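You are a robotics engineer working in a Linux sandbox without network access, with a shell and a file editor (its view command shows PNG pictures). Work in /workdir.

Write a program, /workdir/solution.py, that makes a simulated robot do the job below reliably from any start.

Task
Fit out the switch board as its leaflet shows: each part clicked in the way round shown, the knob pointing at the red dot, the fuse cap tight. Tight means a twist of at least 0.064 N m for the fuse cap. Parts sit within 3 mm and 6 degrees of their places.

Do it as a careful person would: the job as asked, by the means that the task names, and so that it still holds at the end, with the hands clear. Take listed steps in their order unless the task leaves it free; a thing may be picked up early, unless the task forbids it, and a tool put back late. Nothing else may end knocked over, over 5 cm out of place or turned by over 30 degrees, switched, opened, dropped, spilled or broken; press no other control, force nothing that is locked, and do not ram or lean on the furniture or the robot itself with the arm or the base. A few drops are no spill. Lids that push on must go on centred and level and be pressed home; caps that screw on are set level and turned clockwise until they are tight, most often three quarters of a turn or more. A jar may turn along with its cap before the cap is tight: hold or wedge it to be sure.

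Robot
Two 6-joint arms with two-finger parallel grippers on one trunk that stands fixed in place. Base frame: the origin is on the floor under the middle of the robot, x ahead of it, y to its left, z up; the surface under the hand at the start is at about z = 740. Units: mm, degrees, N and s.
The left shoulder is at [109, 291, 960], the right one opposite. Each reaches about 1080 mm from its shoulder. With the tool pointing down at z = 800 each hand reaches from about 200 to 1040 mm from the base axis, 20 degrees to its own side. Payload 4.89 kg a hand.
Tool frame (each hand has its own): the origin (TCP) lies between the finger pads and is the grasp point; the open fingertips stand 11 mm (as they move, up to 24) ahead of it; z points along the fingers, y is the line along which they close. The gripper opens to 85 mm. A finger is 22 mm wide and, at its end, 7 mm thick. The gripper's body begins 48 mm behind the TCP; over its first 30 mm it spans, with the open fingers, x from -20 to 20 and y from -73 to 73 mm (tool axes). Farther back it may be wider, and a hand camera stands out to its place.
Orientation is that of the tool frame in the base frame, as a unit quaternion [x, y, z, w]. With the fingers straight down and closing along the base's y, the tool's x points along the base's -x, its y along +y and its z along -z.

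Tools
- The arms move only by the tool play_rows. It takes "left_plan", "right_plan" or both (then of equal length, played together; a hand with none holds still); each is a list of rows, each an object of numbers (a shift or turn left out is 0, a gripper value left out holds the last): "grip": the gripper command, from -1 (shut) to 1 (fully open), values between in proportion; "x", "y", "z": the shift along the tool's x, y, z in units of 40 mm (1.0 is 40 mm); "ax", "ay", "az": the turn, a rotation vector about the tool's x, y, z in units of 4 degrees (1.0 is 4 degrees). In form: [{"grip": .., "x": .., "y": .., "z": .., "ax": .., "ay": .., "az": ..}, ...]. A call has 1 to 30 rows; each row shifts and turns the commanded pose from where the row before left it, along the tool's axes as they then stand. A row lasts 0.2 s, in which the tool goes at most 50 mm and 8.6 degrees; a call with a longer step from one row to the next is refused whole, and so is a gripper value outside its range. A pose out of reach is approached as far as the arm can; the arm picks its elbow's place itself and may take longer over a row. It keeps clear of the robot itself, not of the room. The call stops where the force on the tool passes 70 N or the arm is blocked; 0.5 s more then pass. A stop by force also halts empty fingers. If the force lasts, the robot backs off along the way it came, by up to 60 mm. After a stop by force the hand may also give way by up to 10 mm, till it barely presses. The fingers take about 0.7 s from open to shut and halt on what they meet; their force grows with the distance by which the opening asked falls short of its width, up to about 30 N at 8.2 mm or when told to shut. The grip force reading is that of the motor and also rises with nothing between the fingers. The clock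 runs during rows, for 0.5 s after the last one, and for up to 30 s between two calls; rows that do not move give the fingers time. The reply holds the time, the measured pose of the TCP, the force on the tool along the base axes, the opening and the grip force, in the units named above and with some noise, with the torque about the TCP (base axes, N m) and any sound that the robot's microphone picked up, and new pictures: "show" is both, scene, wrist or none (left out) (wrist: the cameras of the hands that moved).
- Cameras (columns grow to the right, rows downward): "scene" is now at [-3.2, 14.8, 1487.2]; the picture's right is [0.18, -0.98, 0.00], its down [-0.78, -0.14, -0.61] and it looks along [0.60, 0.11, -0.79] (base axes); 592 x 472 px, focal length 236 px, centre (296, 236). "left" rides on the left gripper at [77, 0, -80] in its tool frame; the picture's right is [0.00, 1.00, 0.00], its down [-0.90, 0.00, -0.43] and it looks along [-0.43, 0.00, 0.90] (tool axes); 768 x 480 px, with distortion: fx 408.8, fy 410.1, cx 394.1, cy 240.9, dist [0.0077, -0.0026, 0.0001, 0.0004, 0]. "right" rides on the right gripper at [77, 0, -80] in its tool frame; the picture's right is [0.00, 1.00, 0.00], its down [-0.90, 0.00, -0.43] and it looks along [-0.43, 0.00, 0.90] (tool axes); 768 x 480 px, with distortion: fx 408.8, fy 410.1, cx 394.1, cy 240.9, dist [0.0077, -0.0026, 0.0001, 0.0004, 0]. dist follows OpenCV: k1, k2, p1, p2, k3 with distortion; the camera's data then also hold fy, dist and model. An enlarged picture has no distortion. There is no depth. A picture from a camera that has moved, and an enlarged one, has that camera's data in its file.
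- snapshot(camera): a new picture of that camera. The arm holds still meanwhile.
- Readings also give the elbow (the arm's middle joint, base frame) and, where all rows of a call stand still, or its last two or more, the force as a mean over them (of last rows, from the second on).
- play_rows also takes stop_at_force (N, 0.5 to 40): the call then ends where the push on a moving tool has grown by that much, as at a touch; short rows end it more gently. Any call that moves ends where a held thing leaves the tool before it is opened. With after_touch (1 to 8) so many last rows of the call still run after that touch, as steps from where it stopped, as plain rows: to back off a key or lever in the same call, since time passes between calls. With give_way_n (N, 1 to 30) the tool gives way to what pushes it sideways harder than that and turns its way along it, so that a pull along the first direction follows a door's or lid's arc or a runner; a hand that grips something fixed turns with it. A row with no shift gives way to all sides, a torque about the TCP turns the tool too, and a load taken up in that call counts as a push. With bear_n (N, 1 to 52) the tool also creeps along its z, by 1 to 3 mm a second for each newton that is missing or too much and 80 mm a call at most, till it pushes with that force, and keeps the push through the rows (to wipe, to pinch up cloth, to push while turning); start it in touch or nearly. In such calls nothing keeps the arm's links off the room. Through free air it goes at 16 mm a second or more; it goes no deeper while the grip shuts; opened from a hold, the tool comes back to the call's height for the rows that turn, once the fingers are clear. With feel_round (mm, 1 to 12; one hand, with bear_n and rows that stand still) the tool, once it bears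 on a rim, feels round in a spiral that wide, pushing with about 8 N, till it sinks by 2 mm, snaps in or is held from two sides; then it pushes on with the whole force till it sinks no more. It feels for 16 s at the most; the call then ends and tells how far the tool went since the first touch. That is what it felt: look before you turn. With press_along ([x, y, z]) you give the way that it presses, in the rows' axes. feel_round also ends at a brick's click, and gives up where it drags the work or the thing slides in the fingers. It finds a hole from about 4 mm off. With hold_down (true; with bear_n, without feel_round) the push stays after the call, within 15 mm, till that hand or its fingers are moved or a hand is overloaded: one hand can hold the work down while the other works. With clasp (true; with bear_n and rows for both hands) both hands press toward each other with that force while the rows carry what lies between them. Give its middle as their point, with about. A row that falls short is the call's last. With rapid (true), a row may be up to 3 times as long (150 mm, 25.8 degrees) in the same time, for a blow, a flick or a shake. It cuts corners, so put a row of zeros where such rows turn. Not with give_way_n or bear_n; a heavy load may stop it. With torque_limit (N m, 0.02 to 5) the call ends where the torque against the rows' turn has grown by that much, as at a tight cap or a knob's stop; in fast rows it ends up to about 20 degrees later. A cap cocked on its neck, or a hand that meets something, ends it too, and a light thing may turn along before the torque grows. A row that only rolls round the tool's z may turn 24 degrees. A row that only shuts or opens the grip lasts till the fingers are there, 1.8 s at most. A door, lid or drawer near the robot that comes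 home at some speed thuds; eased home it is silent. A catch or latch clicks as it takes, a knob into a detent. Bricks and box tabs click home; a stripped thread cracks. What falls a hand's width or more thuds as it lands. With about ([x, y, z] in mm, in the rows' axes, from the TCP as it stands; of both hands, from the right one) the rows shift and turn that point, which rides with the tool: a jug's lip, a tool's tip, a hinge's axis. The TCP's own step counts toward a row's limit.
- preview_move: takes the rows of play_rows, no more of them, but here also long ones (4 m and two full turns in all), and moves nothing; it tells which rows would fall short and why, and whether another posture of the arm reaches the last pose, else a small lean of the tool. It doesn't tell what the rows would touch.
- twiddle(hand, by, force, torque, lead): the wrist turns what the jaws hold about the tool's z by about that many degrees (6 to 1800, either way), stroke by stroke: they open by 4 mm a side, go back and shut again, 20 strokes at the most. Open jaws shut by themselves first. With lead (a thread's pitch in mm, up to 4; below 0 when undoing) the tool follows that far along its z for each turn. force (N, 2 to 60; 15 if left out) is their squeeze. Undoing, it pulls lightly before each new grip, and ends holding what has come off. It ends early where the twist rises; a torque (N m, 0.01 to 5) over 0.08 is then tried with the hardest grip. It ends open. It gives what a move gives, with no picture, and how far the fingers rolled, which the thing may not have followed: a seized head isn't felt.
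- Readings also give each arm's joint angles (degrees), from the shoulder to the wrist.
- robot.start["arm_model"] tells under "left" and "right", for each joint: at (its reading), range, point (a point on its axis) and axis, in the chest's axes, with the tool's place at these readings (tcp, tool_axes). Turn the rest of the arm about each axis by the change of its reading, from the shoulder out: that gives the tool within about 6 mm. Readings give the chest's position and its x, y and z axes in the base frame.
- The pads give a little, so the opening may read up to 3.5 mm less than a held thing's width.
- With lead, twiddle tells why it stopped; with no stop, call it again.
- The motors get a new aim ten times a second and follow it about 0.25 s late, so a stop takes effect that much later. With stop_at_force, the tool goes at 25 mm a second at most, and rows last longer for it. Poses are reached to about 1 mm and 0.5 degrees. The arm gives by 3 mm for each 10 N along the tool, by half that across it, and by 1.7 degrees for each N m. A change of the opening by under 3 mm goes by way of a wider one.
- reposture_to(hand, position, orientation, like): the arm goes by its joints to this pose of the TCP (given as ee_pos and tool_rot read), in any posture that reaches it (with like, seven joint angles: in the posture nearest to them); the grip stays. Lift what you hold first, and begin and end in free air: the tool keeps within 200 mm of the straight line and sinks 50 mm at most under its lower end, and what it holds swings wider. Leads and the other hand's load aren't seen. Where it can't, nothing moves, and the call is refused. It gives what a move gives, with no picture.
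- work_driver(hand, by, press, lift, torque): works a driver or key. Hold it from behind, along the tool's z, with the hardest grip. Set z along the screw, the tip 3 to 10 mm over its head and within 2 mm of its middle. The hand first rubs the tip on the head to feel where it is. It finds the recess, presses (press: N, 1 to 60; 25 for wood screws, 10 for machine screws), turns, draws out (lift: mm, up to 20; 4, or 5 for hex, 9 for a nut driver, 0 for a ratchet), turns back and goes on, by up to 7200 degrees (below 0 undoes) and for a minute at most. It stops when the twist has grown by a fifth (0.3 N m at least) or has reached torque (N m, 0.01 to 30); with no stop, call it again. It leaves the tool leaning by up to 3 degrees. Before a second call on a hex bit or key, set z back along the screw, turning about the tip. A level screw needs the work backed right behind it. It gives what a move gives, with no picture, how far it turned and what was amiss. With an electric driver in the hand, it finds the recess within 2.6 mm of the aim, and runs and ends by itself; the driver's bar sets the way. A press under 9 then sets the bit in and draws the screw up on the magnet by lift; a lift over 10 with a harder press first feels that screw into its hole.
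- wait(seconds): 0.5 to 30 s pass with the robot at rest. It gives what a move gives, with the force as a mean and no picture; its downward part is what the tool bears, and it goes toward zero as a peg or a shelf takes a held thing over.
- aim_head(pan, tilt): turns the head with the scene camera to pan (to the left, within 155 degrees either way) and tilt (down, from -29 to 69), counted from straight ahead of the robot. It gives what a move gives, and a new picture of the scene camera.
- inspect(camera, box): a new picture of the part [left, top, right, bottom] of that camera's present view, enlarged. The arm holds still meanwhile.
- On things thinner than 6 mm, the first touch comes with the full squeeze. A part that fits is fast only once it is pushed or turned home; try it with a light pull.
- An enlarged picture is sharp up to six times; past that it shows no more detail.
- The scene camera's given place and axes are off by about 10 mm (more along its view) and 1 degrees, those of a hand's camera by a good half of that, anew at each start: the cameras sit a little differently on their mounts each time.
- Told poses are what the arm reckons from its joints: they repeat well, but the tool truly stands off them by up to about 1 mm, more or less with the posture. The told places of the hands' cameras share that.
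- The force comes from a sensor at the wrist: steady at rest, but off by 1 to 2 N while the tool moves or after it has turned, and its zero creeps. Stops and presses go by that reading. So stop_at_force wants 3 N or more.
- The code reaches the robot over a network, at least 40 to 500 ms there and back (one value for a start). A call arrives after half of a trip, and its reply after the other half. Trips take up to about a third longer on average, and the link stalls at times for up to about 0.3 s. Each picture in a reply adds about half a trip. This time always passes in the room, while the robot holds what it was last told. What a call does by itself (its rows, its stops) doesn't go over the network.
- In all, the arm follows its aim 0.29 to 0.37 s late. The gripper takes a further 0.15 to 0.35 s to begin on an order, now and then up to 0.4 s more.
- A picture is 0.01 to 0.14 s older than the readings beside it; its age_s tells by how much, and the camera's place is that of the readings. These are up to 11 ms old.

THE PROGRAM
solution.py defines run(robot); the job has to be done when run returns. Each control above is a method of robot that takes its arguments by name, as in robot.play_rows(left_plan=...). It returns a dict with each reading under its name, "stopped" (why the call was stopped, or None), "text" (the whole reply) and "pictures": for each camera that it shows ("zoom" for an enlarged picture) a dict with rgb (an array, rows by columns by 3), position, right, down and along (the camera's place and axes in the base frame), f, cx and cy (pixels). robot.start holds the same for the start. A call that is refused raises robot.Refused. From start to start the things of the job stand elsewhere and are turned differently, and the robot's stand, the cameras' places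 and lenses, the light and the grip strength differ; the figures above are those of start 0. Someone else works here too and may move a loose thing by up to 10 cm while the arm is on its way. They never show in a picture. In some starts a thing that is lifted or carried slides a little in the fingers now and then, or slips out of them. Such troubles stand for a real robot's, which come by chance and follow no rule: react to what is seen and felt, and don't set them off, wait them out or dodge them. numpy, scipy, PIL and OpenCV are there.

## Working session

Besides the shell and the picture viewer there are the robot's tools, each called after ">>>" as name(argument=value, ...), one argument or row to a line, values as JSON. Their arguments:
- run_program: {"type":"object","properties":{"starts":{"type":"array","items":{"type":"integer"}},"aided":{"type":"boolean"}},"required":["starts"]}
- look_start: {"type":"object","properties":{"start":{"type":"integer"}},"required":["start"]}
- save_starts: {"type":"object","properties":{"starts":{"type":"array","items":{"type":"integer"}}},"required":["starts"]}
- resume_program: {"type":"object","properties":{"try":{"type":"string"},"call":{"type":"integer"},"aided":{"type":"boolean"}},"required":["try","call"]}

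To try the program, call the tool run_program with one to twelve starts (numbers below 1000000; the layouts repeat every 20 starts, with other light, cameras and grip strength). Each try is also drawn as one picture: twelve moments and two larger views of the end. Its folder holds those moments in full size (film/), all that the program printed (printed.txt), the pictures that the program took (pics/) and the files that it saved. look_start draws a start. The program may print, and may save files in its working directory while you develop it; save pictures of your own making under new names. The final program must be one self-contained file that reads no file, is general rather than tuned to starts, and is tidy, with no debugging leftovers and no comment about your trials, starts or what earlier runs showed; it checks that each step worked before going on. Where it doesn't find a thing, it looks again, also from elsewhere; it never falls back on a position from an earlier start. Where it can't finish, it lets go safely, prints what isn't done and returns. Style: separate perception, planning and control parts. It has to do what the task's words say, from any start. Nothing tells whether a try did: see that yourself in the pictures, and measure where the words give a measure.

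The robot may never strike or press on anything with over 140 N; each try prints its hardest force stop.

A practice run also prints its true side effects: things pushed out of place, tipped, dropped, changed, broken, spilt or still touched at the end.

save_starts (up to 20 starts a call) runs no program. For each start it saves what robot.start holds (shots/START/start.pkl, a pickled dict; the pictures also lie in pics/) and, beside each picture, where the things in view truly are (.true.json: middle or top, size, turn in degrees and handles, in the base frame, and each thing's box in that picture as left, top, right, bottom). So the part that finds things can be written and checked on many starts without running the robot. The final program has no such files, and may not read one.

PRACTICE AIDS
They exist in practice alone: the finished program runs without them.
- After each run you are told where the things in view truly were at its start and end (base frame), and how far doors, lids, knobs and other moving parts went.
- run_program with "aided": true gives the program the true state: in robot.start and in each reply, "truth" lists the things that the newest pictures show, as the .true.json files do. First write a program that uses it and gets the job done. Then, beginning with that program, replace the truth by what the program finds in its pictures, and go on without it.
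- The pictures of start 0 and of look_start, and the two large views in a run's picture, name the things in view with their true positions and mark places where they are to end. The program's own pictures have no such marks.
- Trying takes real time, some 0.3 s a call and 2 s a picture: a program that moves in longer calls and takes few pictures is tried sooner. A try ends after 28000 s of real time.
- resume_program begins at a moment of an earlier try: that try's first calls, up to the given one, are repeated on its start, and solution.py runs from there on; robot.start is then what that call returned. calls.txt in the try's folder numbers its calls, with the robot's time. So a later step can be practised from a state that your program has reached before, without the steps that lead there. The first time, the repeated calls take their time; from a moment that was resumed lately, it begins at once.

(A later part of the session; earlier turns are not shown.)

```bash
cd /workdir && wc dev/src/*.py && cat dev/build.sh && cat dev/src/10_geometry.py dev/src/20_catalogue.py
```

```text
  227  1042  9028 dev/src/10_geometry.py
  219  1343 10061 dev/src/20_catalogue.py
  626  3786 30894 dev/src/30_perception.py
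  264  1844 13493 dev/src/40_planning.py
  158   641  6324 dev/src/50_control.py
  408  1957 18601 dev/src/60_job.py
 1902 10613 88401 total
#!/bin/bash
# build.sh [extra files...]  : joins dev/src into solution.py
cd /workdir
python3 - "$@" <<'P'
import glob,sys
s='\n\n'.join(open(f).read() for f in sorted(glob.glob('dev/src/*.py')))
for f in sys.argv[1:]: s+=open(f).read()
compile(s,'solution.py','exec'); open('solution.py','w').write(s); print(len(s.splitlines()),'lines')
P
"""Fits out the switch board in the order of its leaflet.

The file has five parts: geometry and the catalogue of shapes, perception,
planning, control, and the job that ties them together.  Lengths are in mm,
angles in degrees, and poses are 4 x 4 matrices in the base frame.
"""
import contextlib
import functools
import itertools
import re
from dataclasses import dataclass

import cv2
import numpy as np
from scipy import ndimage
from scipy.optimize import least_squares
from scipy.spatial.transform import Rotation

# =============================================================================
# Geometry
# =============================================================================

UP = np.array([0.0, 0.0, 1.0])


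def frame(position=(0, 0, 0), yaw=0.0, pitch=0.0, roll=0.0):
    """The pose turned by roll about x, then pitch about y, then yaw about z."""
    pose = np.eye(4)
    pose[:3, :3] = Rotation.from_euler("xyz", [roll, pitch, yaw], degrees=True).as_matrix()
    pose[:3, 3] = position
    return pose


def shift(x=0.0, y=0.0, z=0.0):
    pose = np.eye(4)
    pose[:3, 3] = x, y, z
    return pose


def motion(step, pivot=(0, 0, 0)):
    """A shift (step[:3]) and a turn (rotation vector step[3:]) about a pivot."""
    pose = np.eye(4)
    pose[:3, :3] = cv2.Rodrigues(np.radians(np.asarray(step[3:], float)))[0]
    pose[:3, 3] = np.add(step[:3], pivot) - pose[:3, :3] @ pivot
    return pose


def inverse(pose):
    return np.linalg.inv(pose)


def carry(pose, points):
    return np.asarray(points, float) @ pose[:3, :3].T + pose[:3, 3]


def unit(vectors):
    return vectors / np.maximum(np.linalg.norm(vectors, axis=-1, keepdims=True), 1e-9)


def wrap(angle):
    return (angle + 180.0) % 360.0 - 180.0


def bearing(vector):
    return np.degrees(np.arctan2(vector[1], vector[0]))


def angle_between(a, b):
    return np.degrees(np.arccos(np.clip(unit(a) @ unit(b), -1, 1)))


def turn_of(pose):
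    return Rotation.from_matrix(pose[:3, :3]).as_rotvec(degrees=True)


def apart(a, b):
    """The distance and the angle between two poses."""
    return np.linalg.norm(a[:3, 3] - b[:3, 3]), np.linalg.norm(turn_of(inverse(a) @ b))


def rectangle(width, length, z, x=0.0, y=0.0):
    corners = np.array([[1, -1, 0], [1, 1, 0], [-1, 1, 0], [-1, -1, 0]])
    return corners * [width / 2, length / 2, 0] + [x, y, z]


def circle(diameter, z, x=0.0, y=0.0):
    angles = np.linspace(0, 2 * np.pi, 32 if diameter > 10 else 16, endpoint=False)
    return np.c_[np.cos(angles), np.sin(angles), 0 * angles] * diameter / 2 + [x, y, z]


def normal_of(polygon):
    return unit(np.cross(polygon, np.roll(polygon, -1, 0)).sum(0))


def along_edge(a, b, spacing):
    count = max(1, int(round(np.linalg.norm(b - a) / spacing)))
    return a + ((np.arange(count) + 0.5) / count)[:, None] * (b - a)


class Solid:
    """A convex body of one colour, lofted through rings from bottom to top."""

    def __init__(self, colour, *rings):
        self.colour, self.rings = colour, rings
        self.corners = np.vstack(rings)
        n = len(rings[0])
        self.faces = [list(range(n))[::-1], list(range(len(self.corners) - n, len(self.corners)))]
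        for low in range(0, len(self.corners) - n, n):
            self.faces += [[low + i, low + (i + 1) % n, low + n + (i + 1) % n, low + n + i]
                           for i in range(n)]
        self.normals = np.array([normal_of(self.corners[face]) for face in self.faces])
        self.offsets = (self.corners @ self.normals.T).max(0)

    def moved(self, pose):
        return Solid(self.colour, *(carry(pose, ring) for ring in self.rings))

    def distance(self, points):
        """How far points are outside, at the least; negative inside."""
        return (points @ self.normals.T - self.offsets).max(-1)

    def joins(self, other):
        """Whether two solids of one colour come so near that they may merge."""
        return (self.colour == other.colour and (self.corners.min(0) <= other.corners.max(0)).all()
                and (other.corners.min(0) <= self.corners.max(0)).all())

    def hides(self, points, eye):
        """Which points the solid hides from an eye."""
        outside = points @ self.normals.T - self.offsets + 0.03
        rate = (eye - points) @ self.normals.T
        crossing = -outside / np.where(np.abs(rate) < 1e-9, 1e-9, rate)
        enters = np.where(rate < 0, crossing, 0).max(1)
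        leaves = np.where(rate >= 0, crossing, 1).min(1)
        return enters < leaves

    def edges(self):
        """Each edge's ends and the normals of the two faces that meet there."""
        owner = {(a, b): normal for face, normal in zip(self.faces, self.normals)
                 for a, b in zip(face, face[1:] + face[:1])}
        return [(self.corners[a], self.corners[b], normal, owner[b, a])
                for (a, b), normal in owner.items() if a < b]


def block(colour, width, length, low, high, x=0.0, y=0.0):
    return Solid(colour, rectangle(width, length, low, x, y), rectangle(width, length, high, x, y))


class Shape:
    """Solids with flat marks (colour, polygon), sampled along edges and over faces."""

    def __init__(self, solids, marks=(), spacing=2.0):
        self.solids, self.marks = solids, marks
        self.corners = np.vstack([solid.corners for solid in solids])
        self.middle = (self.corners.min(0) + self.corners.max(0)) / 2
        self.height = self.corners[:, 2].max()
        self.radius = np.linalg.norm(self.corners - self.middle, axis=1).max()
        self._sample_edges(spacing)
        self._sample_faces(1.5 * spacing)

    def _sample_edges(self, spacing):
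        rows = []

        def add(a, b, left, right, twins=()):
            points = along_edge(a, b, spacing)
            length = np.linalg.norm(b - a) / len(points)
            for twin, side in itertools.product(twins, (0.3, -0.3)):
                points = points[twin.distance(points + side * (left - right)) > 0]
            rows.extend(np.r_[point, unit(b - a), left, right, length] for point in points)

        for solid in self.solids:
            twins = [other for other in self.solids if other is not solid and other.joins(solid)]
            for edge in solid.edges():
                add(*edge, twins)
        for _, polygon in self.marks:
            normal = normal_of(polygon)
            for a, b in zip(polygon, np.roll(polygon, -1, 0)):
                add(a, b, normal, -normal)
        rows = np.array(rows)
        self.points, self.tangents, self.left, self.right = np.split(rows[:, :12], 4, axis=1)
        self.lengths = rows[:, 12]

    def _sample_faces(self, spacing):
        def depth(points, polygon):
            inward = unit(np.cross(normal_of(polygon), np.roll(polygon, -1, 0) - polygon))
            return (points @ inward.T - (polygon * inward).sum(1)).min(1)

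        def spots(polygon, step, margin):
            centre, across = polygon.mean(0), unit(polygon[1] - polygon[0])
            reach = np.linalg.norm(polygon - centre, axis=1).max() // step
            u, v = np.mgrid[-reach:reach + 1, -reach:reach + 1].reshape(2, -1, 1) * step
            points = centre + u * across + v * np.cross(normal_of(polygon), across)
            return points[depth(points, polygon) > margin]

        rows = []
        for solid in self.solids:
            for face, normal in zip(solid.faces, solid.normals):
                points = spots(solid.corners[face], spacing, 0.55)
                for _, polygon in self.marks:
                    if normal_of(polygon) @ normal > 0.99:
                        points = points[depth(points, polygon) < -0.8]
                rows.extend(np.r_[point, normal, solid.colour] for point in points)
        for index, (colour, polygon) in enumerate(self.marks):
            small = np.ptp(polygon, axis=0).max() < 18
            points = spots(polygon, 0.9 if small else spacing, 0.55)
            for _, later in self.marks[index + 1:]:
                if normal_of(later) @ normal_of(polygon) > 0.99:
                    points = points[depth(points, later) < -0.8]
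            rows.extend(np.r_[point, normal_of(polygon), colour] for point in points)
        self.spots, self.spot_normals, self.spot_colours = np.split(np.array(rows), 3, axis=1)

    def distance(self, points):
        return np.min([solid.distance(points) for solid in self.solids], axis=0)

    def hides(self, points, eye):
        return np.any([solid.hides(points, eye) for solid in self.solids], axis=0)

    def outline(self, eye):
        """Indices of the edge samples on silhouettes and marks that an eye sees."""
        sight = eye - self.points
        index = np.flatnonzero(((sight * self.left).sum(1) > 0) != ((sight * self.right).sum(1) > 0))
        return index[~self.hides(self.points[index], eye)]

    def surface(self, eye):
        """Indices of the face samples that an eye sees well."""
        index = np.flatnonzero((unit(eye - self.spots) * self.spot_normals).sum(1) > 0.25)
        return index[~self.hides(self.spots[index], eye)]


# =============================================================================
# Catalogue: what the things look like, and where the leaflet puts them
# =============================================================================

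BLACK, DARK, SLATE, GREY = (35, 35, 35), (75, 75, 77), (128, 128, 130), (168, 169, 172)
PALE, WHITE, METAL, BROWN = (205, 205, 200), (235, 235, 232), (150, 150, 148), (85, 72, 55)
RED, ORANGE, YELLOW = (175, 62, 56), (235, 135, 38), (225, 185, 45)
OCHRE, BRASS = (190, 152, 36), (190, 145, 40)

TABLE = 740.0
MODULE_HEIGHT, MODULE_SUNK = 32.0, 22.0     # a module sinks into its slot up to its head
PANEL_HEIGHT, SLOT_PITCH, ROW = 57.0, 22.5, 35.0
PLATE_HEIGHT, PLATE_BAR = 9.0, 23.6
TRAY_FLOOR, TRAY_RIM = 4.0, 14.0
FUSE_STAND = shift(0, -95, TRAY_FLOOR)      # in the frame of its tray
ROUND = tuple(range(0, 360, 15))


@dataclass
class Grip:
    """A way to hold a thing."""
    point: tuple            # what lies between the pads
    yaws: tuple             # 0 closes along the thing's y
    width: float
    depths: tuple           # how far the fingertips may pass the point, best first
    cost: float = 0.0


@dataclass(eq=False)
class Kind:
    """A sort of thing.  Its frame has the origin under its middle and z up."""
    name: str
    shape: Shape
    grips: tuple = ()
    turns: tuple = (0,)     # the turns about z that leave it the same


@dataclass(eq=False)
class Thing:
    kind: Kind
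    pose: np.ndarray
    score: float = 1.0
    checked: bool = False   # seen from close by

    @property
    def middle(self):
        return carry(self.pose, self.kind.shape.middle)

    @property
    def tilt(self):
        return angle_between(self.pose[:3, 2], UP)

    def moved(self, pose):
        return Thing(self.kind, pose @ self.pose)

    def distance(self, points):
        return self.kind.shape.distance(carry(inverse(self.pose), points))

    def hides(self, points, eye):
        back = inverse(self.pose)
        return self.kind.shape.hides(carry(back, points), carry(back, eye))


def bevelled(colour, width, length, low, high, bevel, tilt=np.eye(4)):
    """A block with a bevel round its top, which may slope."""
    brim = carry(shift(z=high) @ tilt, rectangle(width, length, -bevel))
    top = carry(shift(z=high) @ tilt, rectangle(width - 2 * bevel, length - 2 * bevel, 0))
    return Solid(colour, brim * [1, 1, 0] + [0, 0, low], brim, top)


def drum(colour, diameter, low, high, bevel=0.0):
    rings = [circle(diameter, low), circle(diameter, high - bevel)]
    return Solid(colour, *rings, *([circle(diameter - 2 * bevel, high)] if bevel else []))


def module(name, units, solids=(), marks=(), turns=(0,), colour=DARK, bevel=1.0):
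    width = units * SLOT_PITCH - 0.5
    body = Solid(PALE, rectangle(width - 6.5, 36, 0), rectangle(width - 2.5, 40, 2),
                 rectangle(width - 2.5, 40, MODULE_SUNK))
    head = bevelled(colour, width, 45, MODULE_SUNK, MODULE_HEIGHT, bevel)
    screws = [(BRASS, carry(frame((0, side * 20.1, 11), roll=-side * 90), circle(6, 0)))
              for side in (1, -1)]
    depths = (11, 7, 4, 1)
    grips = (Grip((0, 0, 27), (0, 180), 45, depths), Grip((0, 0, 11), (0, 180), 40, depths[1:], cost=5),
             *(Grip((0, y, 27), (90, 270), width, depths, cost=3 + abs(y) / 6) for y in (-12, 0, 12)))
    return Kind(name, Shape([body, head, *solids], [*screws, *marks]), grips, turns)


def rocker_module(name, colour):
    tilt = frame(roll=-4.5)
    bar = carry(shift(z=34.75) @ tilt, rectangle(8, 3, 0, y=-11.75))
    return module(name, 1, [bevelled(colour, 17, 36, 31.9, 34.65, 0.8, tilt)], [(WHITE, bar)])


def regulator_module():
    dots = [(RED, 90, 5.6), (WHITE, 30, 1.6), (WHITE, -30, 2.0), (WHITE, -90, 2.5),
            (WHITE, -150, 3.0), (WHITE, 150, 3.4)]
    return module("fan regulator", 2, [drum(METAL, 6.2, 32, 41, 1)],
                  [(colour, carry(frame(yaw=angle), circle(size, 32.1, x=18)))
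                   for colour, angle, size in dots])


def socket_module():
    holes = [(7.8, 0, 11), (4.6, 9.4, -1), (4.6, -9.4, -1), (5.6, 9.4, -10), (5.6, -9.4, -10)]
    return module("socket module", 2, marks=[(SLATE, rectangle(38.7, 39, 32.1))]
                  + [(BLACK, circle(size, 32.15, x, y)) for size, x, y in holes])


def plate_shape():
    rim = 80 - 2 * ROW + PLATE_BAR / 2
    return Shape([block(BLACK, 200, PLATE_BAR, 0, PLATE_HEIGHT)]
                 + [block(BLACK, 200, rim, 0, PLATE_HEIGHT, y=s * (80 - rim / 2)) for s in (1, -1)]
                 + [block(BLACK, 32, 160, 0, PLATE_HEIGHT, x=s * 84) for s in (1, -1)], spacing=4)


def tray_shape(width, fittings=()):
    walls = [block(WHITE, width, 4, 0, TRAY_RIM, y=s * 138) for s in (1, -1)]
    walls += [block(WHITE, 4, 280, 0, TRAY_RIM, x=s * (width / 2 - 2)) for s in (1, -1)]
    return Shape([block(WHITE, width, 280, 0, TRAY_FLOOR), *walls, *fittings], spacing=6)


def leaflet_shape():
    """A sheet of four by three pictures that leans back on a stand."""
    sheet = frame((0, -96.5, 1), roll=62)
    board = Solid(WHITE, *(carry(sheet, rectangle(420, 300, z, y=150)) for z in (-2, 0)))
    stand = Solid(GREY, rectangle(400, 180, 0, y=6), rectangle(400, 2, 200, y=16))
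    cells = [(WHITE, carry(sheet, rectangle(100.5, 85, 0.1, x, y)))
             for x in (-152, -50.7, 50.7, 152) for y in (50, 136, 222)]
    return Shape([board, stand], cells, spacing=20)


SWITCH = rocker_module("light switch", DARK)
POWER = rocker_module("power switch", RED)
HOLDER = module("fuse holder", 1, [drum(BRASS, 12.1, 32, 38)], bevel=0.4, marks=[
    (YELLOW, rectangle(15.8, 4.2, 32.1, y=-16.5)), (BLACK, circle(8, 38.05))])
LAMP = module("indicator lamp", 1, [bevelled(ORANGE, 14, 26, 31.9, 34, 1)], turns=(0, 180))
BLANK = module("blank module", 1, turns=(0, 180), colour=GREY)
REGULATOR, SOCKET = regulator_module(), socket_module()
NARROW, WIDE = (SWITCH, POWER, HOLDER, LAMP, BLANK), (REGULATOR, SOCKET)

PLATE = Kind("face plate", plate_shape(), tuple(
    Grip((x, 0, 7), (0, 180), PLATE_BAR, (9.5, 6, 4, 2), abs(x) / 9) for x in (0, 36, -36)), (0, 180))
FUSE = Kind("fuse", Shape([drum(METAL, 6.3, 0, 6), drum(PALE, 6.1, 6, 26), drum(METAL, 6.3, 26, 32, 0.5)],
                          [(METAL, circle(5.3, 32.05))], spacing=1),
            (Grip((0, 0, 24), ROUND, 6.2, (8, 5, 2.2)),), ROUND)
CAP = Kind("fuse cap", Shape([drum(OCHRE, 19, 0, 18, 1)], [
    (OCHRE, circle(17, 18.05)), (BROWN, circle(12.6, -0.05)[::-1])]),
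    (Grip((0, 0, 10), ROUND, 18.6, (7.5, 5, 2, -1.5)),), ROUND)
KNOB = Kind("regulator knob", Shape([drum(METAL, 26.8, 0, 15, 1)], [
    (PALE, circle(24.7, 15.05)), (RED, rectangle(2.2, 10.2, 15.2, y=7)),
    (SLATE, circle(8.8, -0.05)[::-1])]), (Grip((0, 0, 9), ROUND, 26.9, (7, 4.5, 1.5, -2)),))

MODULE_TRAY = Kind("module tray", tray_shape(240), turns=(0, 180))
PLATE_TRAY = Kind("plate tray", tray_shape(250, [
    block(WHITE, 8, 138, 0, 16, -78, 40), block(WHITE, 8, 138, 0, 16, 78, 40),
    block(WHITE, 22, 22, 0, 17, 0, -95)]))
LEAFLET = Kind("leaflet", leaflet_shape())
TABLE_TOP = Kind("table", Shape([block(PALE, 2400, 2400, -40, 0)], spacing=400))
WALL = Kind("wall", Shape([block(PALE, 400, 2400, 0, 1000, x=300)], spacing=400))  # from the leaflet

# The leaflet's steps 2 to 6 as (kind, column, row), with the panel's arrow along +y.
SLOTS = [(SWITCH, -2.5, 1), (SWITCH, -1.5, 1), (SWITCH, -0.5, 1), (SWITCH, 0.5, 1),
         (REGULATOR, 2, 1), (LAMP, -1.5, -1), (HOLDER, -2.5, -1), (POWER, -0.5, -1),
         (BLANK, 2.5, -1), (SOCKET, 1, -1)]


@dataclass(eq=False)
class Step:
    """The fitting of one part."""
    kind: Kind
    seat: np.ndarray        # its pose in the frame of the panel
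    mouth: float            # how far above its seat it begins to enter
    caught: float           # how far above its seat it may be let go
    force: float            # with which it is pressed home
    clicks: bool = True


def leaflet_steps():
    steps = [Step(kind, shift(column * SLOT_PITCH, row * ROW, PANEL_HEIGHT - MODULE_SUNK),
                  mouth=MODULE_SUNK, caught=17.5, force=22) for kind, column, row in SLOTS]
    seats = {step.kind: step.seat for step in steps}
    return steps + [
        Step(PLATE, shift(z=PANEL_HEIGHT), mouth=18, caught=19, force=15),
        Step(FUSE, seats[HOLDER] @ shift(z=14), mouth=24, caught=19, force=5, clicks=False),
        Step(CAP, seats[HOLDER] @ shift(z=35.2), mouth=3, caught=1.5, force=5, clicks=False),
        Step(KNOB, seats[REGULATOR] @ shift(z=32.3), mouth=9, caught=5, force=12)]


STEPS = leaflet_steps()


@functools.lru_cache(maxsize=None)
def board_after(count):
    """The panel with the parts of the first steps on it."""
    solids = [block(BROWN, 260, 200, 0, 18), block(PALE, 186, 146, 18, PANEL_HEIGHT)]
    marks = [(YELLOW, np.array([[-9, 82, 18.1], [9, 82, 18.1], [0, 96, 18.1]]))]
    marks += [(BLACK, rectangle(SLOT_PITCH * (1 + (kind in WIDE)) - 2.3, 40.7, PANEL_HEIGHT + 0.05,
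                                column * SLOT_PITCH, row * ROW)) for kind, column, row in SLOTS[count:]]
    for step in STEPS[:count]:
        solids += [solid.moved(step.seat) for solid in step.kind.shape.solids]
        marks += [(colour, carry(step.seat, polygon)) for colour, polygon in step.kind.shape.marks]
    return Kind("mounting panel", Shape(solids, marks, spacing=4))


def fingertip_reach(opening):
    """How far the fingertips stand ahead of the TCP."""
    return np.interp(opening, [0, 6, 20, 30, 45, 60, 70, 85],
                     [23.8, 24.1, 24.1, 23.6, 21.9, 18.9, 16.3, 11.0])


def finger_solids(opening):
    """Pads, fingers and links in the tool frame."""
    tip, solids = fingertip_reach(opening), []
    for side in (1, -1):
        for width, inner, outer, front, back in ((22.4, -0.2, 7.4, 0, 38), (16, 0, 14.5, 5, 40),
                                                 (28, 0, 24, 38, 50), (36, 0, 36, 44, 75)):
            solids.append(block(BLACK, width, outer - inner, tip - back, tip - front,
                                y=side * (opening + inner + outer) / 2))
    return solids
```

```bash
cd /workdir && cat dev/src/60_job.py
```

```text
# =============================================================================
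# The job
# =============================================================================

TIGHT = 0.064               # N m
THREAD_PITCH = 2.0
CLOSE, WIDE_VIEW = 210, 340  # distances from which a hand looks
PROBES = [(0, 0)] + [radius * np.array([np.cos(angle), np.sin(angle)])
                     for radius, first in ((1.4, 0), (2.6, np.pi / 4))
                     for angle in first + np.arange(4) * np.pi / 2]


class Job:
    def __init__(self, robot):
        self.sounds = []
        self.arms = {side: Arm(robot, side, self.sounds) for side in (RIGHT, LEFT)}
        self.busy = self.arms[RIGHT]    # the arm that was last sent somewhere
        self.scene = Scene()
        self.done = 0                   # how many of the steps
        self.unheard = 0                # snaps of parts that proved to be home without one
        self.surveys = 0
        self.doubts = []                # places where the present step's part was sought in vain

    # ---- moving and looking

    def travel(self, arm, goal, opening=None):
        for _ in range(3):
            route = plan_route(arm.side, arm.pose, goal, max(arm.opening, opening or 0),
                               arm.load, self.scene.obstacles())
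            if route is None:
                break
            if arm.follow(route, opening) and apart(arm.pose, goal)[0] < 12:
                if opening is not None and abs(arm.opening - opening) > 2:
                    arm.open_to(opening)
                return
        raise Setback(f"the {arm.name} arm finds no way")

    def rest(self, arm):
        if apart(arm.pose, rest_pose(arm.side))[0] > 30:
            self.travel(arm, rest_pose(arm.side))

    def go(self, arm, goal, opening=None):
        """Brings a hand to a pose, with the other one out of its way."""
        self.rest(self.arms[-arm.side])
        self.busy = arm
        self.travel(arm, goal, opening)

    def look(self, arm, thing=None):
        view = arm.look(thing)
        view.covers = self.scene.fixtures + ([arm.held] if arm.load else [])
        return view

    def look_from(self, arm, poses):
        views = []
        for pose in poses:
            self.go(arm, pose, WIDE_OPEN)
            views.append(self.look(arm))
        return views

    def look_round(self, point, distance):
        """Views of a point from several sides, by the hand that has the most of them."""
        poses = {side: viewpoints(side, point, distance, self.scene.obstacles()) for side in self.arms}
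        side = max(poses, key=lambda side: (len(poses[side]), side * point[1] + 150 * (side == self.busy.side)))
        return self.look_from(self.arms[side], poses[side])

    def survey(self):
        self.surveys += 1
        return [view for arm in self.arms.values()
                for view in self.look_from(arm, survey_poses(arm.side, self.surveys - 1))]

    def calibrate(self, arm, views):
        """Learns a hand's errors from views of the bare panel and a touch on it; gives the panel."""
        scene, camera = self.scene, arm.camera
        top = carry(scene.board.pose, (0, 0, PANEL_HEIGHT))
        far = viewpoints(arm.side, top + (0, arm.side * 130, 0), 380, scene.obstacles())
        near = viewpoints(arm.side, top, CLOSE, scene.obstacles())
        views += self.look_from(arm, far[::-1] + near)
        own = [view for view in views if view.camera is camera]
        panel = calibrate(camera, own, scene.board, 24)
        if panel:
            touch = hand_pose(carry(panel.pose, (0, 0, PANEL_HEIGHT + fingertip_reach(0))), arm.yaw)
            self.go(arm, shift(z=22) @ touch, 0)
            if arm.feel(shift(z=-8) @ touch, 5) and abs(arm.pose[2, 3] - touch[2, 3]) < 5:
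                camera.level = shift(z=touch[2, 3] - arm.pose[2, 3]) @ camera.level
            panel = calibrate(camera, own, panel, 8)
        if not panel:
            raise Setback("the mounting panel is not to be seen")
        return panel

    def get_bearings(self):
        scene, views = self.scene, self.survey()
        scene.leaflet, scene.board = find_leaflet(views), None
        scene.find_board(views, board_after(0))
        if not scene.board:
            raise Setback("the mounting panel is not to be seen")
        scene.board = self.calibrate(self.arms[LEFT], views)
        panel, camera = self.calibrate(self.arms[RIGHT], views), self.arms[RIGHT].camera
        camera.level = shift(*(scene.board.middle - panel.middle)) @ camera.level
        scene.leaflet = find_leaflet(views)
        scene.find_plate(views)
        scene.find_trays(views)
        scene.find_parts(views, self.wanted, *scene.area)

    # ---- finding parts

    @property
    def wanted(self):
        return [step.kind for step in STEPS[self.done:]]

    def search_near(self, point):
        """Looks anew at the surroundings of a point, on the board as well as beside it."""
        scene, floors = self.scene, (LOW_FLOOR,)
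        views = self.look_round(np.r_[point[:2], TABLE + 20], WIDE_VIEW)
        if not views:
            return
        if np.linalg.norm((point - scene.board.middle)[:2]) < 250:
            scene.find_board(views, board_after(self.done))
            floors += BOARD_FLOORS
        if self.wanted[0] is PLATE:
            scene.find_plate(views, (TABLE + 16, *floors))
        else:
            scene.find_parts(views, self.wanted, point[:2] - 150, point[:2] + 150, floors)

    def inspect(self, part):
        """Replaces a doubtful part, and what lies round it, by what close views show."""
        views, place = self.look_round(part.middle, CLOSE), part.middle[:2]
        floors = {LOW_FLOOR, max(LOW_FLOOR, floor_under(place, self.scene.fixtures) - 2)}
        found = self.scene.find_parts(views, self.wanted, place - 55, place + 55, floors, PLAUSIBLE) if views else [part]
        for thing in found:
            thing.checked = True

    def likeliest(self, kind):
        """The loose part that is most likely of a kind, or may turn out to be; or None."""
        def merit(part):
            better = sum(other.kind is part.kind and other.score > part.score for other in self.scene.parts)
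            spare = better >= self.wanted.count(part.kind)
            if part.kind is kind:
                chance = 0.6 + min(part.score, 0.7) - 0.2 * (part.tilt > 20)
            elif PLATE in (kind, part.kind) or part.kind is FUSE:
                chance = 0
            elif part.tilt > 20 and FAMILY[part.kind] is FAMILY[kind]:
                chance = 0.2 + min(part.score, 0.7)
            else:
                chance = 0 if part.checked else 0.25 * (part.score < SURE) + 0.25 * spare
            doubts = sum(np.linalg.norm(part.middle - place) < 12 for place in self.doubts)
            return chance - 0.45 * doubts - np.linalg.norm(part.middle - self.scene.board.middle) / 1e4

        return max((part for part in self.scene.parts if merit(part) > 0.1), key=merit, default=None)

    def locate(self, kind):
        """A part that is fairly sure to be of a kind, or must be stood up to tell."""
        for surveyed in (False, True):
            while part := self.likeliest(kind):
                if part.checked or kind is PLATE or (part.kind is kind and part.score >= SURE and part.tilt < 20):
                    return part
                self.inspect(part)
            if not surveyed:
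                views = self.survey()
                if kind is PLATE:
                    self.scene.find_plate(views, (LOW_FLOOR, *BOARD_FLOORS))
                self.scene.find_parts(views, self.wanted, *self.scene.area)
        raise Setback(f"no {kind.name} is to be found")

    def examine(self, arm, part):
        """A part as the hand that hovers over it sees it."""
        view = self.look(arm, part)
        seen = track(part, [view], PROPPED) if part.kind is PLATE else identify(FAMILY[part.kind], part.pose, [view])
        self.scene.parts.remove(part)
        if not seen or seen.score < (SURE if part.kind is PLATE else LIKELY):
            self.doubts.append(part.middle)
            raise Setback(f"the {part.kind.name} is not where it was seen")
        seen.checked = seen.score > PLAUSIBLE or part.checked
        self.scene.parts.append(seen)
        return seen

    # ---- taking parts

    def plan(self, part, step):
        """How to bring a part to its seat, or else to a better place; and whether it is the seat."""
        hands = {side: arm.pose for side, arm in self.arms.items()}
        obstacles = self.scene.obstacles(but=part)
        if part.kind is step.kind and (part.tilt < 20 or part.kind in (FUSE, PLATE)):
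            transfer = plan_transfer(part, seats(step, self.scene.board, step.caught), hands, obstacles)
            if transfer:
                return transfer, True
        for pitch in (0, 88):
            transfer = plan_transfer(part, resting_places(part.kind, self.scene, pitch), hands, obstacles)
            if transfer:
                return transfer, False
        self.doubts.append(part.middle)
        self.inspect(part)
        raise Setback(f"the fingers cannot get at the {part.kind.name}")

    def fetch(self, step):
        """Takes a step's part in hand; gives the arm and its pose at the seat."""
        for _ in range(10):
            part = self.locate(step.kind)
            transfer, _ = self.plan(part, step)
            arm = self.arms[transfer.side]
            self.go(arm, transfer.pick @ shift(z=-HOVER), transfer.opening)
            part = self.examine(arm, part)
            if not part.checked or (part.kind is not step.kind and part.tilt < 20):
                continue
            transfer, direct = self.plan(part, step)
            arm, hover = self.arms[transfer.side], transfer.pick @ shift(z=-HOVER)
            if max(apart(arm.pose, hover)) > 15:
                self.go(arm, hover, transfer.opening)
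                transfer.pick = shift(*(self.examine(arm, part).middle - part.middle)) @ transfer.pick
            self.take(arm, self.scene.parts[-1], transfer)
            if direct:
                return arm, transfer.place
            self.put_down(arm, transfer.place)
        raise Setback(f"the {step.kind.name} cannot be got hold of")

    def take(self, arm, part, transfer):
        if abs(arm.opening - transfer.opening) > 2:
            arm.open_to(transfer.opening)
        arm.move(transfer.pick @ shift(z=-28))
        for _ in range(2):
            if not arm.feel(transfer.pick, 5, stride=4):
                break
        miss = inverse(arm.pose) @ transfer.pick
        if miss[2, 3] > 2.5:
            raise Setback(f"the fingers met something on their way to the {part.kind.name}")
        arm.grasp(Thing(part.kind, shift(miss[0, 3], 0, miss[2, 3]) @ inverse(transfer.hold)), transfer.width)
        self.scene.parts.remove(part)
        arm.move(shift(z=24) @ arm.pose, stride=10)

    def put_down(self, arm, place):
        self.go(arm, shift(z=20) @ place)
        arm.feel(shift(z=-25) @ place, 5)
        held = arm.held
        lowest = carry(held.pose, held.kind.shape.corners)[:, 2].min()
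        self.scene.parts.append(Thing(held.kind, shift(z=TABLE - lowest) @ held.pose, PLAUSIBLE))
        arm.release()
        arm.back_off(HOVER)

    # ---- fitting parts

    def aim(self, arm, step):
        """The tool's pose that brings the held part onto its seat, from a look at both."""
        wide = self.look(arm)
        close = wide if step.kind is PLATE else self.look(arm, arm.held)
        load = find_in_hand(arm.load, close)
        if load.score > PLAUSIBLE:
            arm.load = load
        wide.covers = close.covers = [arm.held]
        board = track(self.scene.board, [wide, close])
        if board.score < PLAUSIBLE:
            raise Setback("the mounting panel is not where it was seen")
        self.scene.board = board
        goals = seats(step, board, 0) @ inverse(arm.load.pose)
        return min(goals, key=lambda goal: apart(goal, arm.pose)[1])

    def set_in(self, arm, step, place):
        """Leads the held part into its seat as far as it goes lightly, and lets go.

        Where it lands on the rim, it tries again a little to each side.
        """
        above = step.mouth + 16
        self.go(arm, shift(z=above - step.caught) @ place)
        for offset in PROBES:
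            goal = shift(*offset) @ self.aim(arm, step)
            arm.move(shift(z=step.mouth + 9) @ goal)
            arm.move(shift(z=step.mouth + 3) @ goal)
            for force in (6, 10):
                arm.feel(shift(z=-3) @ goal, force)
                if arm.pose[2, 3] - goal[2, 3] < step.caught:
                    arm.release()
                    return
            arm.move(shift(z=above) @ goal)
        raise Setback(f"the {step.kind.name} does not go in")

    def clicks_missing(self):
        """How many parts, the present one included, were not heard to snap in and stay."""
        due = sum(step.clicks for step in STEPS[:self.done + 1]) - self.unheard
        return due - self.sounds.count("snap") + self.sounds.count("pop")

    def press(self, arm, step):
        """Presses on a part's middle with shut fingers; gives how far it stands above its seat."""
        top = self.scene.board.pose @ step.seat @ shift(z=step.kind.shape.height + fingertip_reach(0))
        turns = (0, 180) if step.kind is PLATE else (0, 90, 180, 270) if step.kind in NARROW else ROUND
        goals = [top @ frame(yaw=turn) @ DOWN for turn in turns]
        goal = min(goals, key=lambda goal: (not approachable(arm.side, goal, self.scene.obstacles()),
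                                            apart(goal, arm.pose)[1]))
        above = shift(z=step.caught + 6) @ goal
        if apart(arm.pose, above)[1] > 10 or np.linalg.norm((arm.pose - above)[:2, 3]) > 15:
            arm.back_off(25)
            self.go(arm, above, 0)
        else:
            arm.back_off(max(0.0, above[2, 3] - arm.pose[2, 3]))
            arm.open_to(0)
        for force in step.force * np.array([1, 1, 1.5, 1.5]):
            arm.move(shift(z=-3) @ above)
            arm.feel(shift(z=-force / 2) @ goal, force)
            proud = arm.pose[2, 3] - goal[2, 3]
            if proud < -4 or (proud < 1 and self.clicks_missing() <= 0):
                break
            if step.kind is PLATE and proud > 2:
                arm.rub()
        arm.move(above)
        return proud

    def press_home(self, arm, step):
        if not -3 < self.press(arm, step) < (4 if step.kind is CAP else 1.5):
            raise Setback(f"the {step.kind.name} does not sit in its place")
        for earlier in reversed(STEPS[:self.done] if PLATE in self.wanted else ()):
            if self.clicks_missing() > 0 and "pop" in self.sounds:
                self.press(arm, earlier)
        self.unheard += self.clicks_missing()

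    def tighten(self, arm, step):
        """Screws the cap on until it holds a twist well over what is asked."""
        def over_cap(height):
            return hand_pose(carry(self.scene.board.pose @ step.seat, (0, 0, height + fingertip_reach(19))), arm.yaw)

        turned = 0.0
        arm.open_to(29)
        for _ in range(4):
            arm.move(over_cap(14))
            arm.move(over_cap(7.5))
            angle, met = arm.screw(2 * TIGHT, THREAD_PITCH)
            turned += angle
            arm.move(over_cap(5) @ frame(yaw=-12))
            if met and turned > 180 and arm.holds_twist(1.7 * TIGHT):
                arm.back_off(25)
                return
        raise Setback("the fuse cap does not get tight")

    def check_pointer(self, arm, step):
        """Makes sure that the knob points at the red dot."""
        arm.open_to(WIDE_OPEN)
        arm.back_off(20)
        views = [self.look(arm), self.look(arm, Thing(KNOB, self.scene.board.pose @ step.seat))]
        seat = track(self.scene.board, views).pose @ step.seat
        knob = identify(FAMILY[KNOB], seat, views[1:])
        if knob and knob.score > PLAUSIBLE and apart(knob.pose, seat)[1] > 3.5:
            self.scene.parts.append(Thing(KNOB, knob.pose, checked=True))
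            return False
        return True

    def fit_part(self, step):
        for _ in range(3):
            arm, place = self.fetch(step)
            self.set_in(arm, step, place)
            self.press_home(arm, step)
            if step.kind is CAP:
                self.tighten(arm, step)
            if step.kind is not KNOB or self.check_pointer(arm, step):
                return
        raise Setback("the knob does not point at the red dot")

    # ---- the whole

    def free_hand(self, arm):
        """Puts down what a hand holds, or lets go of what it touches."""
        if arm.load:
            for pitch, rise in itertools.product((0, 88), (1, 5, 15)):
                goals = shift(z=rise) @ resting_places(arm.load.kind, self.scene, pitch)
                _, place = plan_placing(arm.side, arm.pose, inverse(arm.load.pose), arm.width, goals,
                                        self.scene.obstacles())
                if place is not None:
                    self.put_down(arm, place)
                    return
        if arm.squeezing:
            arm.release()
        if arm.fingertips[2] < TRAVEL_HEIGHT:
            arm.back_off(30)

    def recover(self):
        """Frees the hand and looks at the place where things went wrong."""
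        point = self.busy.fingertips
        self.free_hand(self.busy)
        if self.scene.parts or self.done:
            self.search_near(point)

    def persist(self, action, *arguments, attempts):
        for attempt in range(attempts):
            try:
                if attempt:
                    self.recover()
                return action(*arguments)
            except Setback:
                if attempt == attempts - 1:
                    raise

    def carry_out(self):
        self.persist(self.get_bearings, attempts=3)
        for step in STEPS:
            self.persist(self.fit_part, step, attempts=7)
            self.done, self.doubts = self.done + 1, []
            self.scene.board = Thing(board_after(self.done), self.scene.board.pose)

    def withdraw(self):
        for arm in (self.busy, self.arms[-self.busy.side]):
            for action in (self.free_hand, self.rest):
                with contextlib.suppress(Setback):
                    action(arm)


def run(robot):
    job = Job(robot)
    try:
        job.carry_out()
    except Setback as setback:
        print(f"Stopped because {setback}. Not fitted: {', '.join(kind.name for kind in job.wanted)}.")
    finally:
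        job.withdraw()
```

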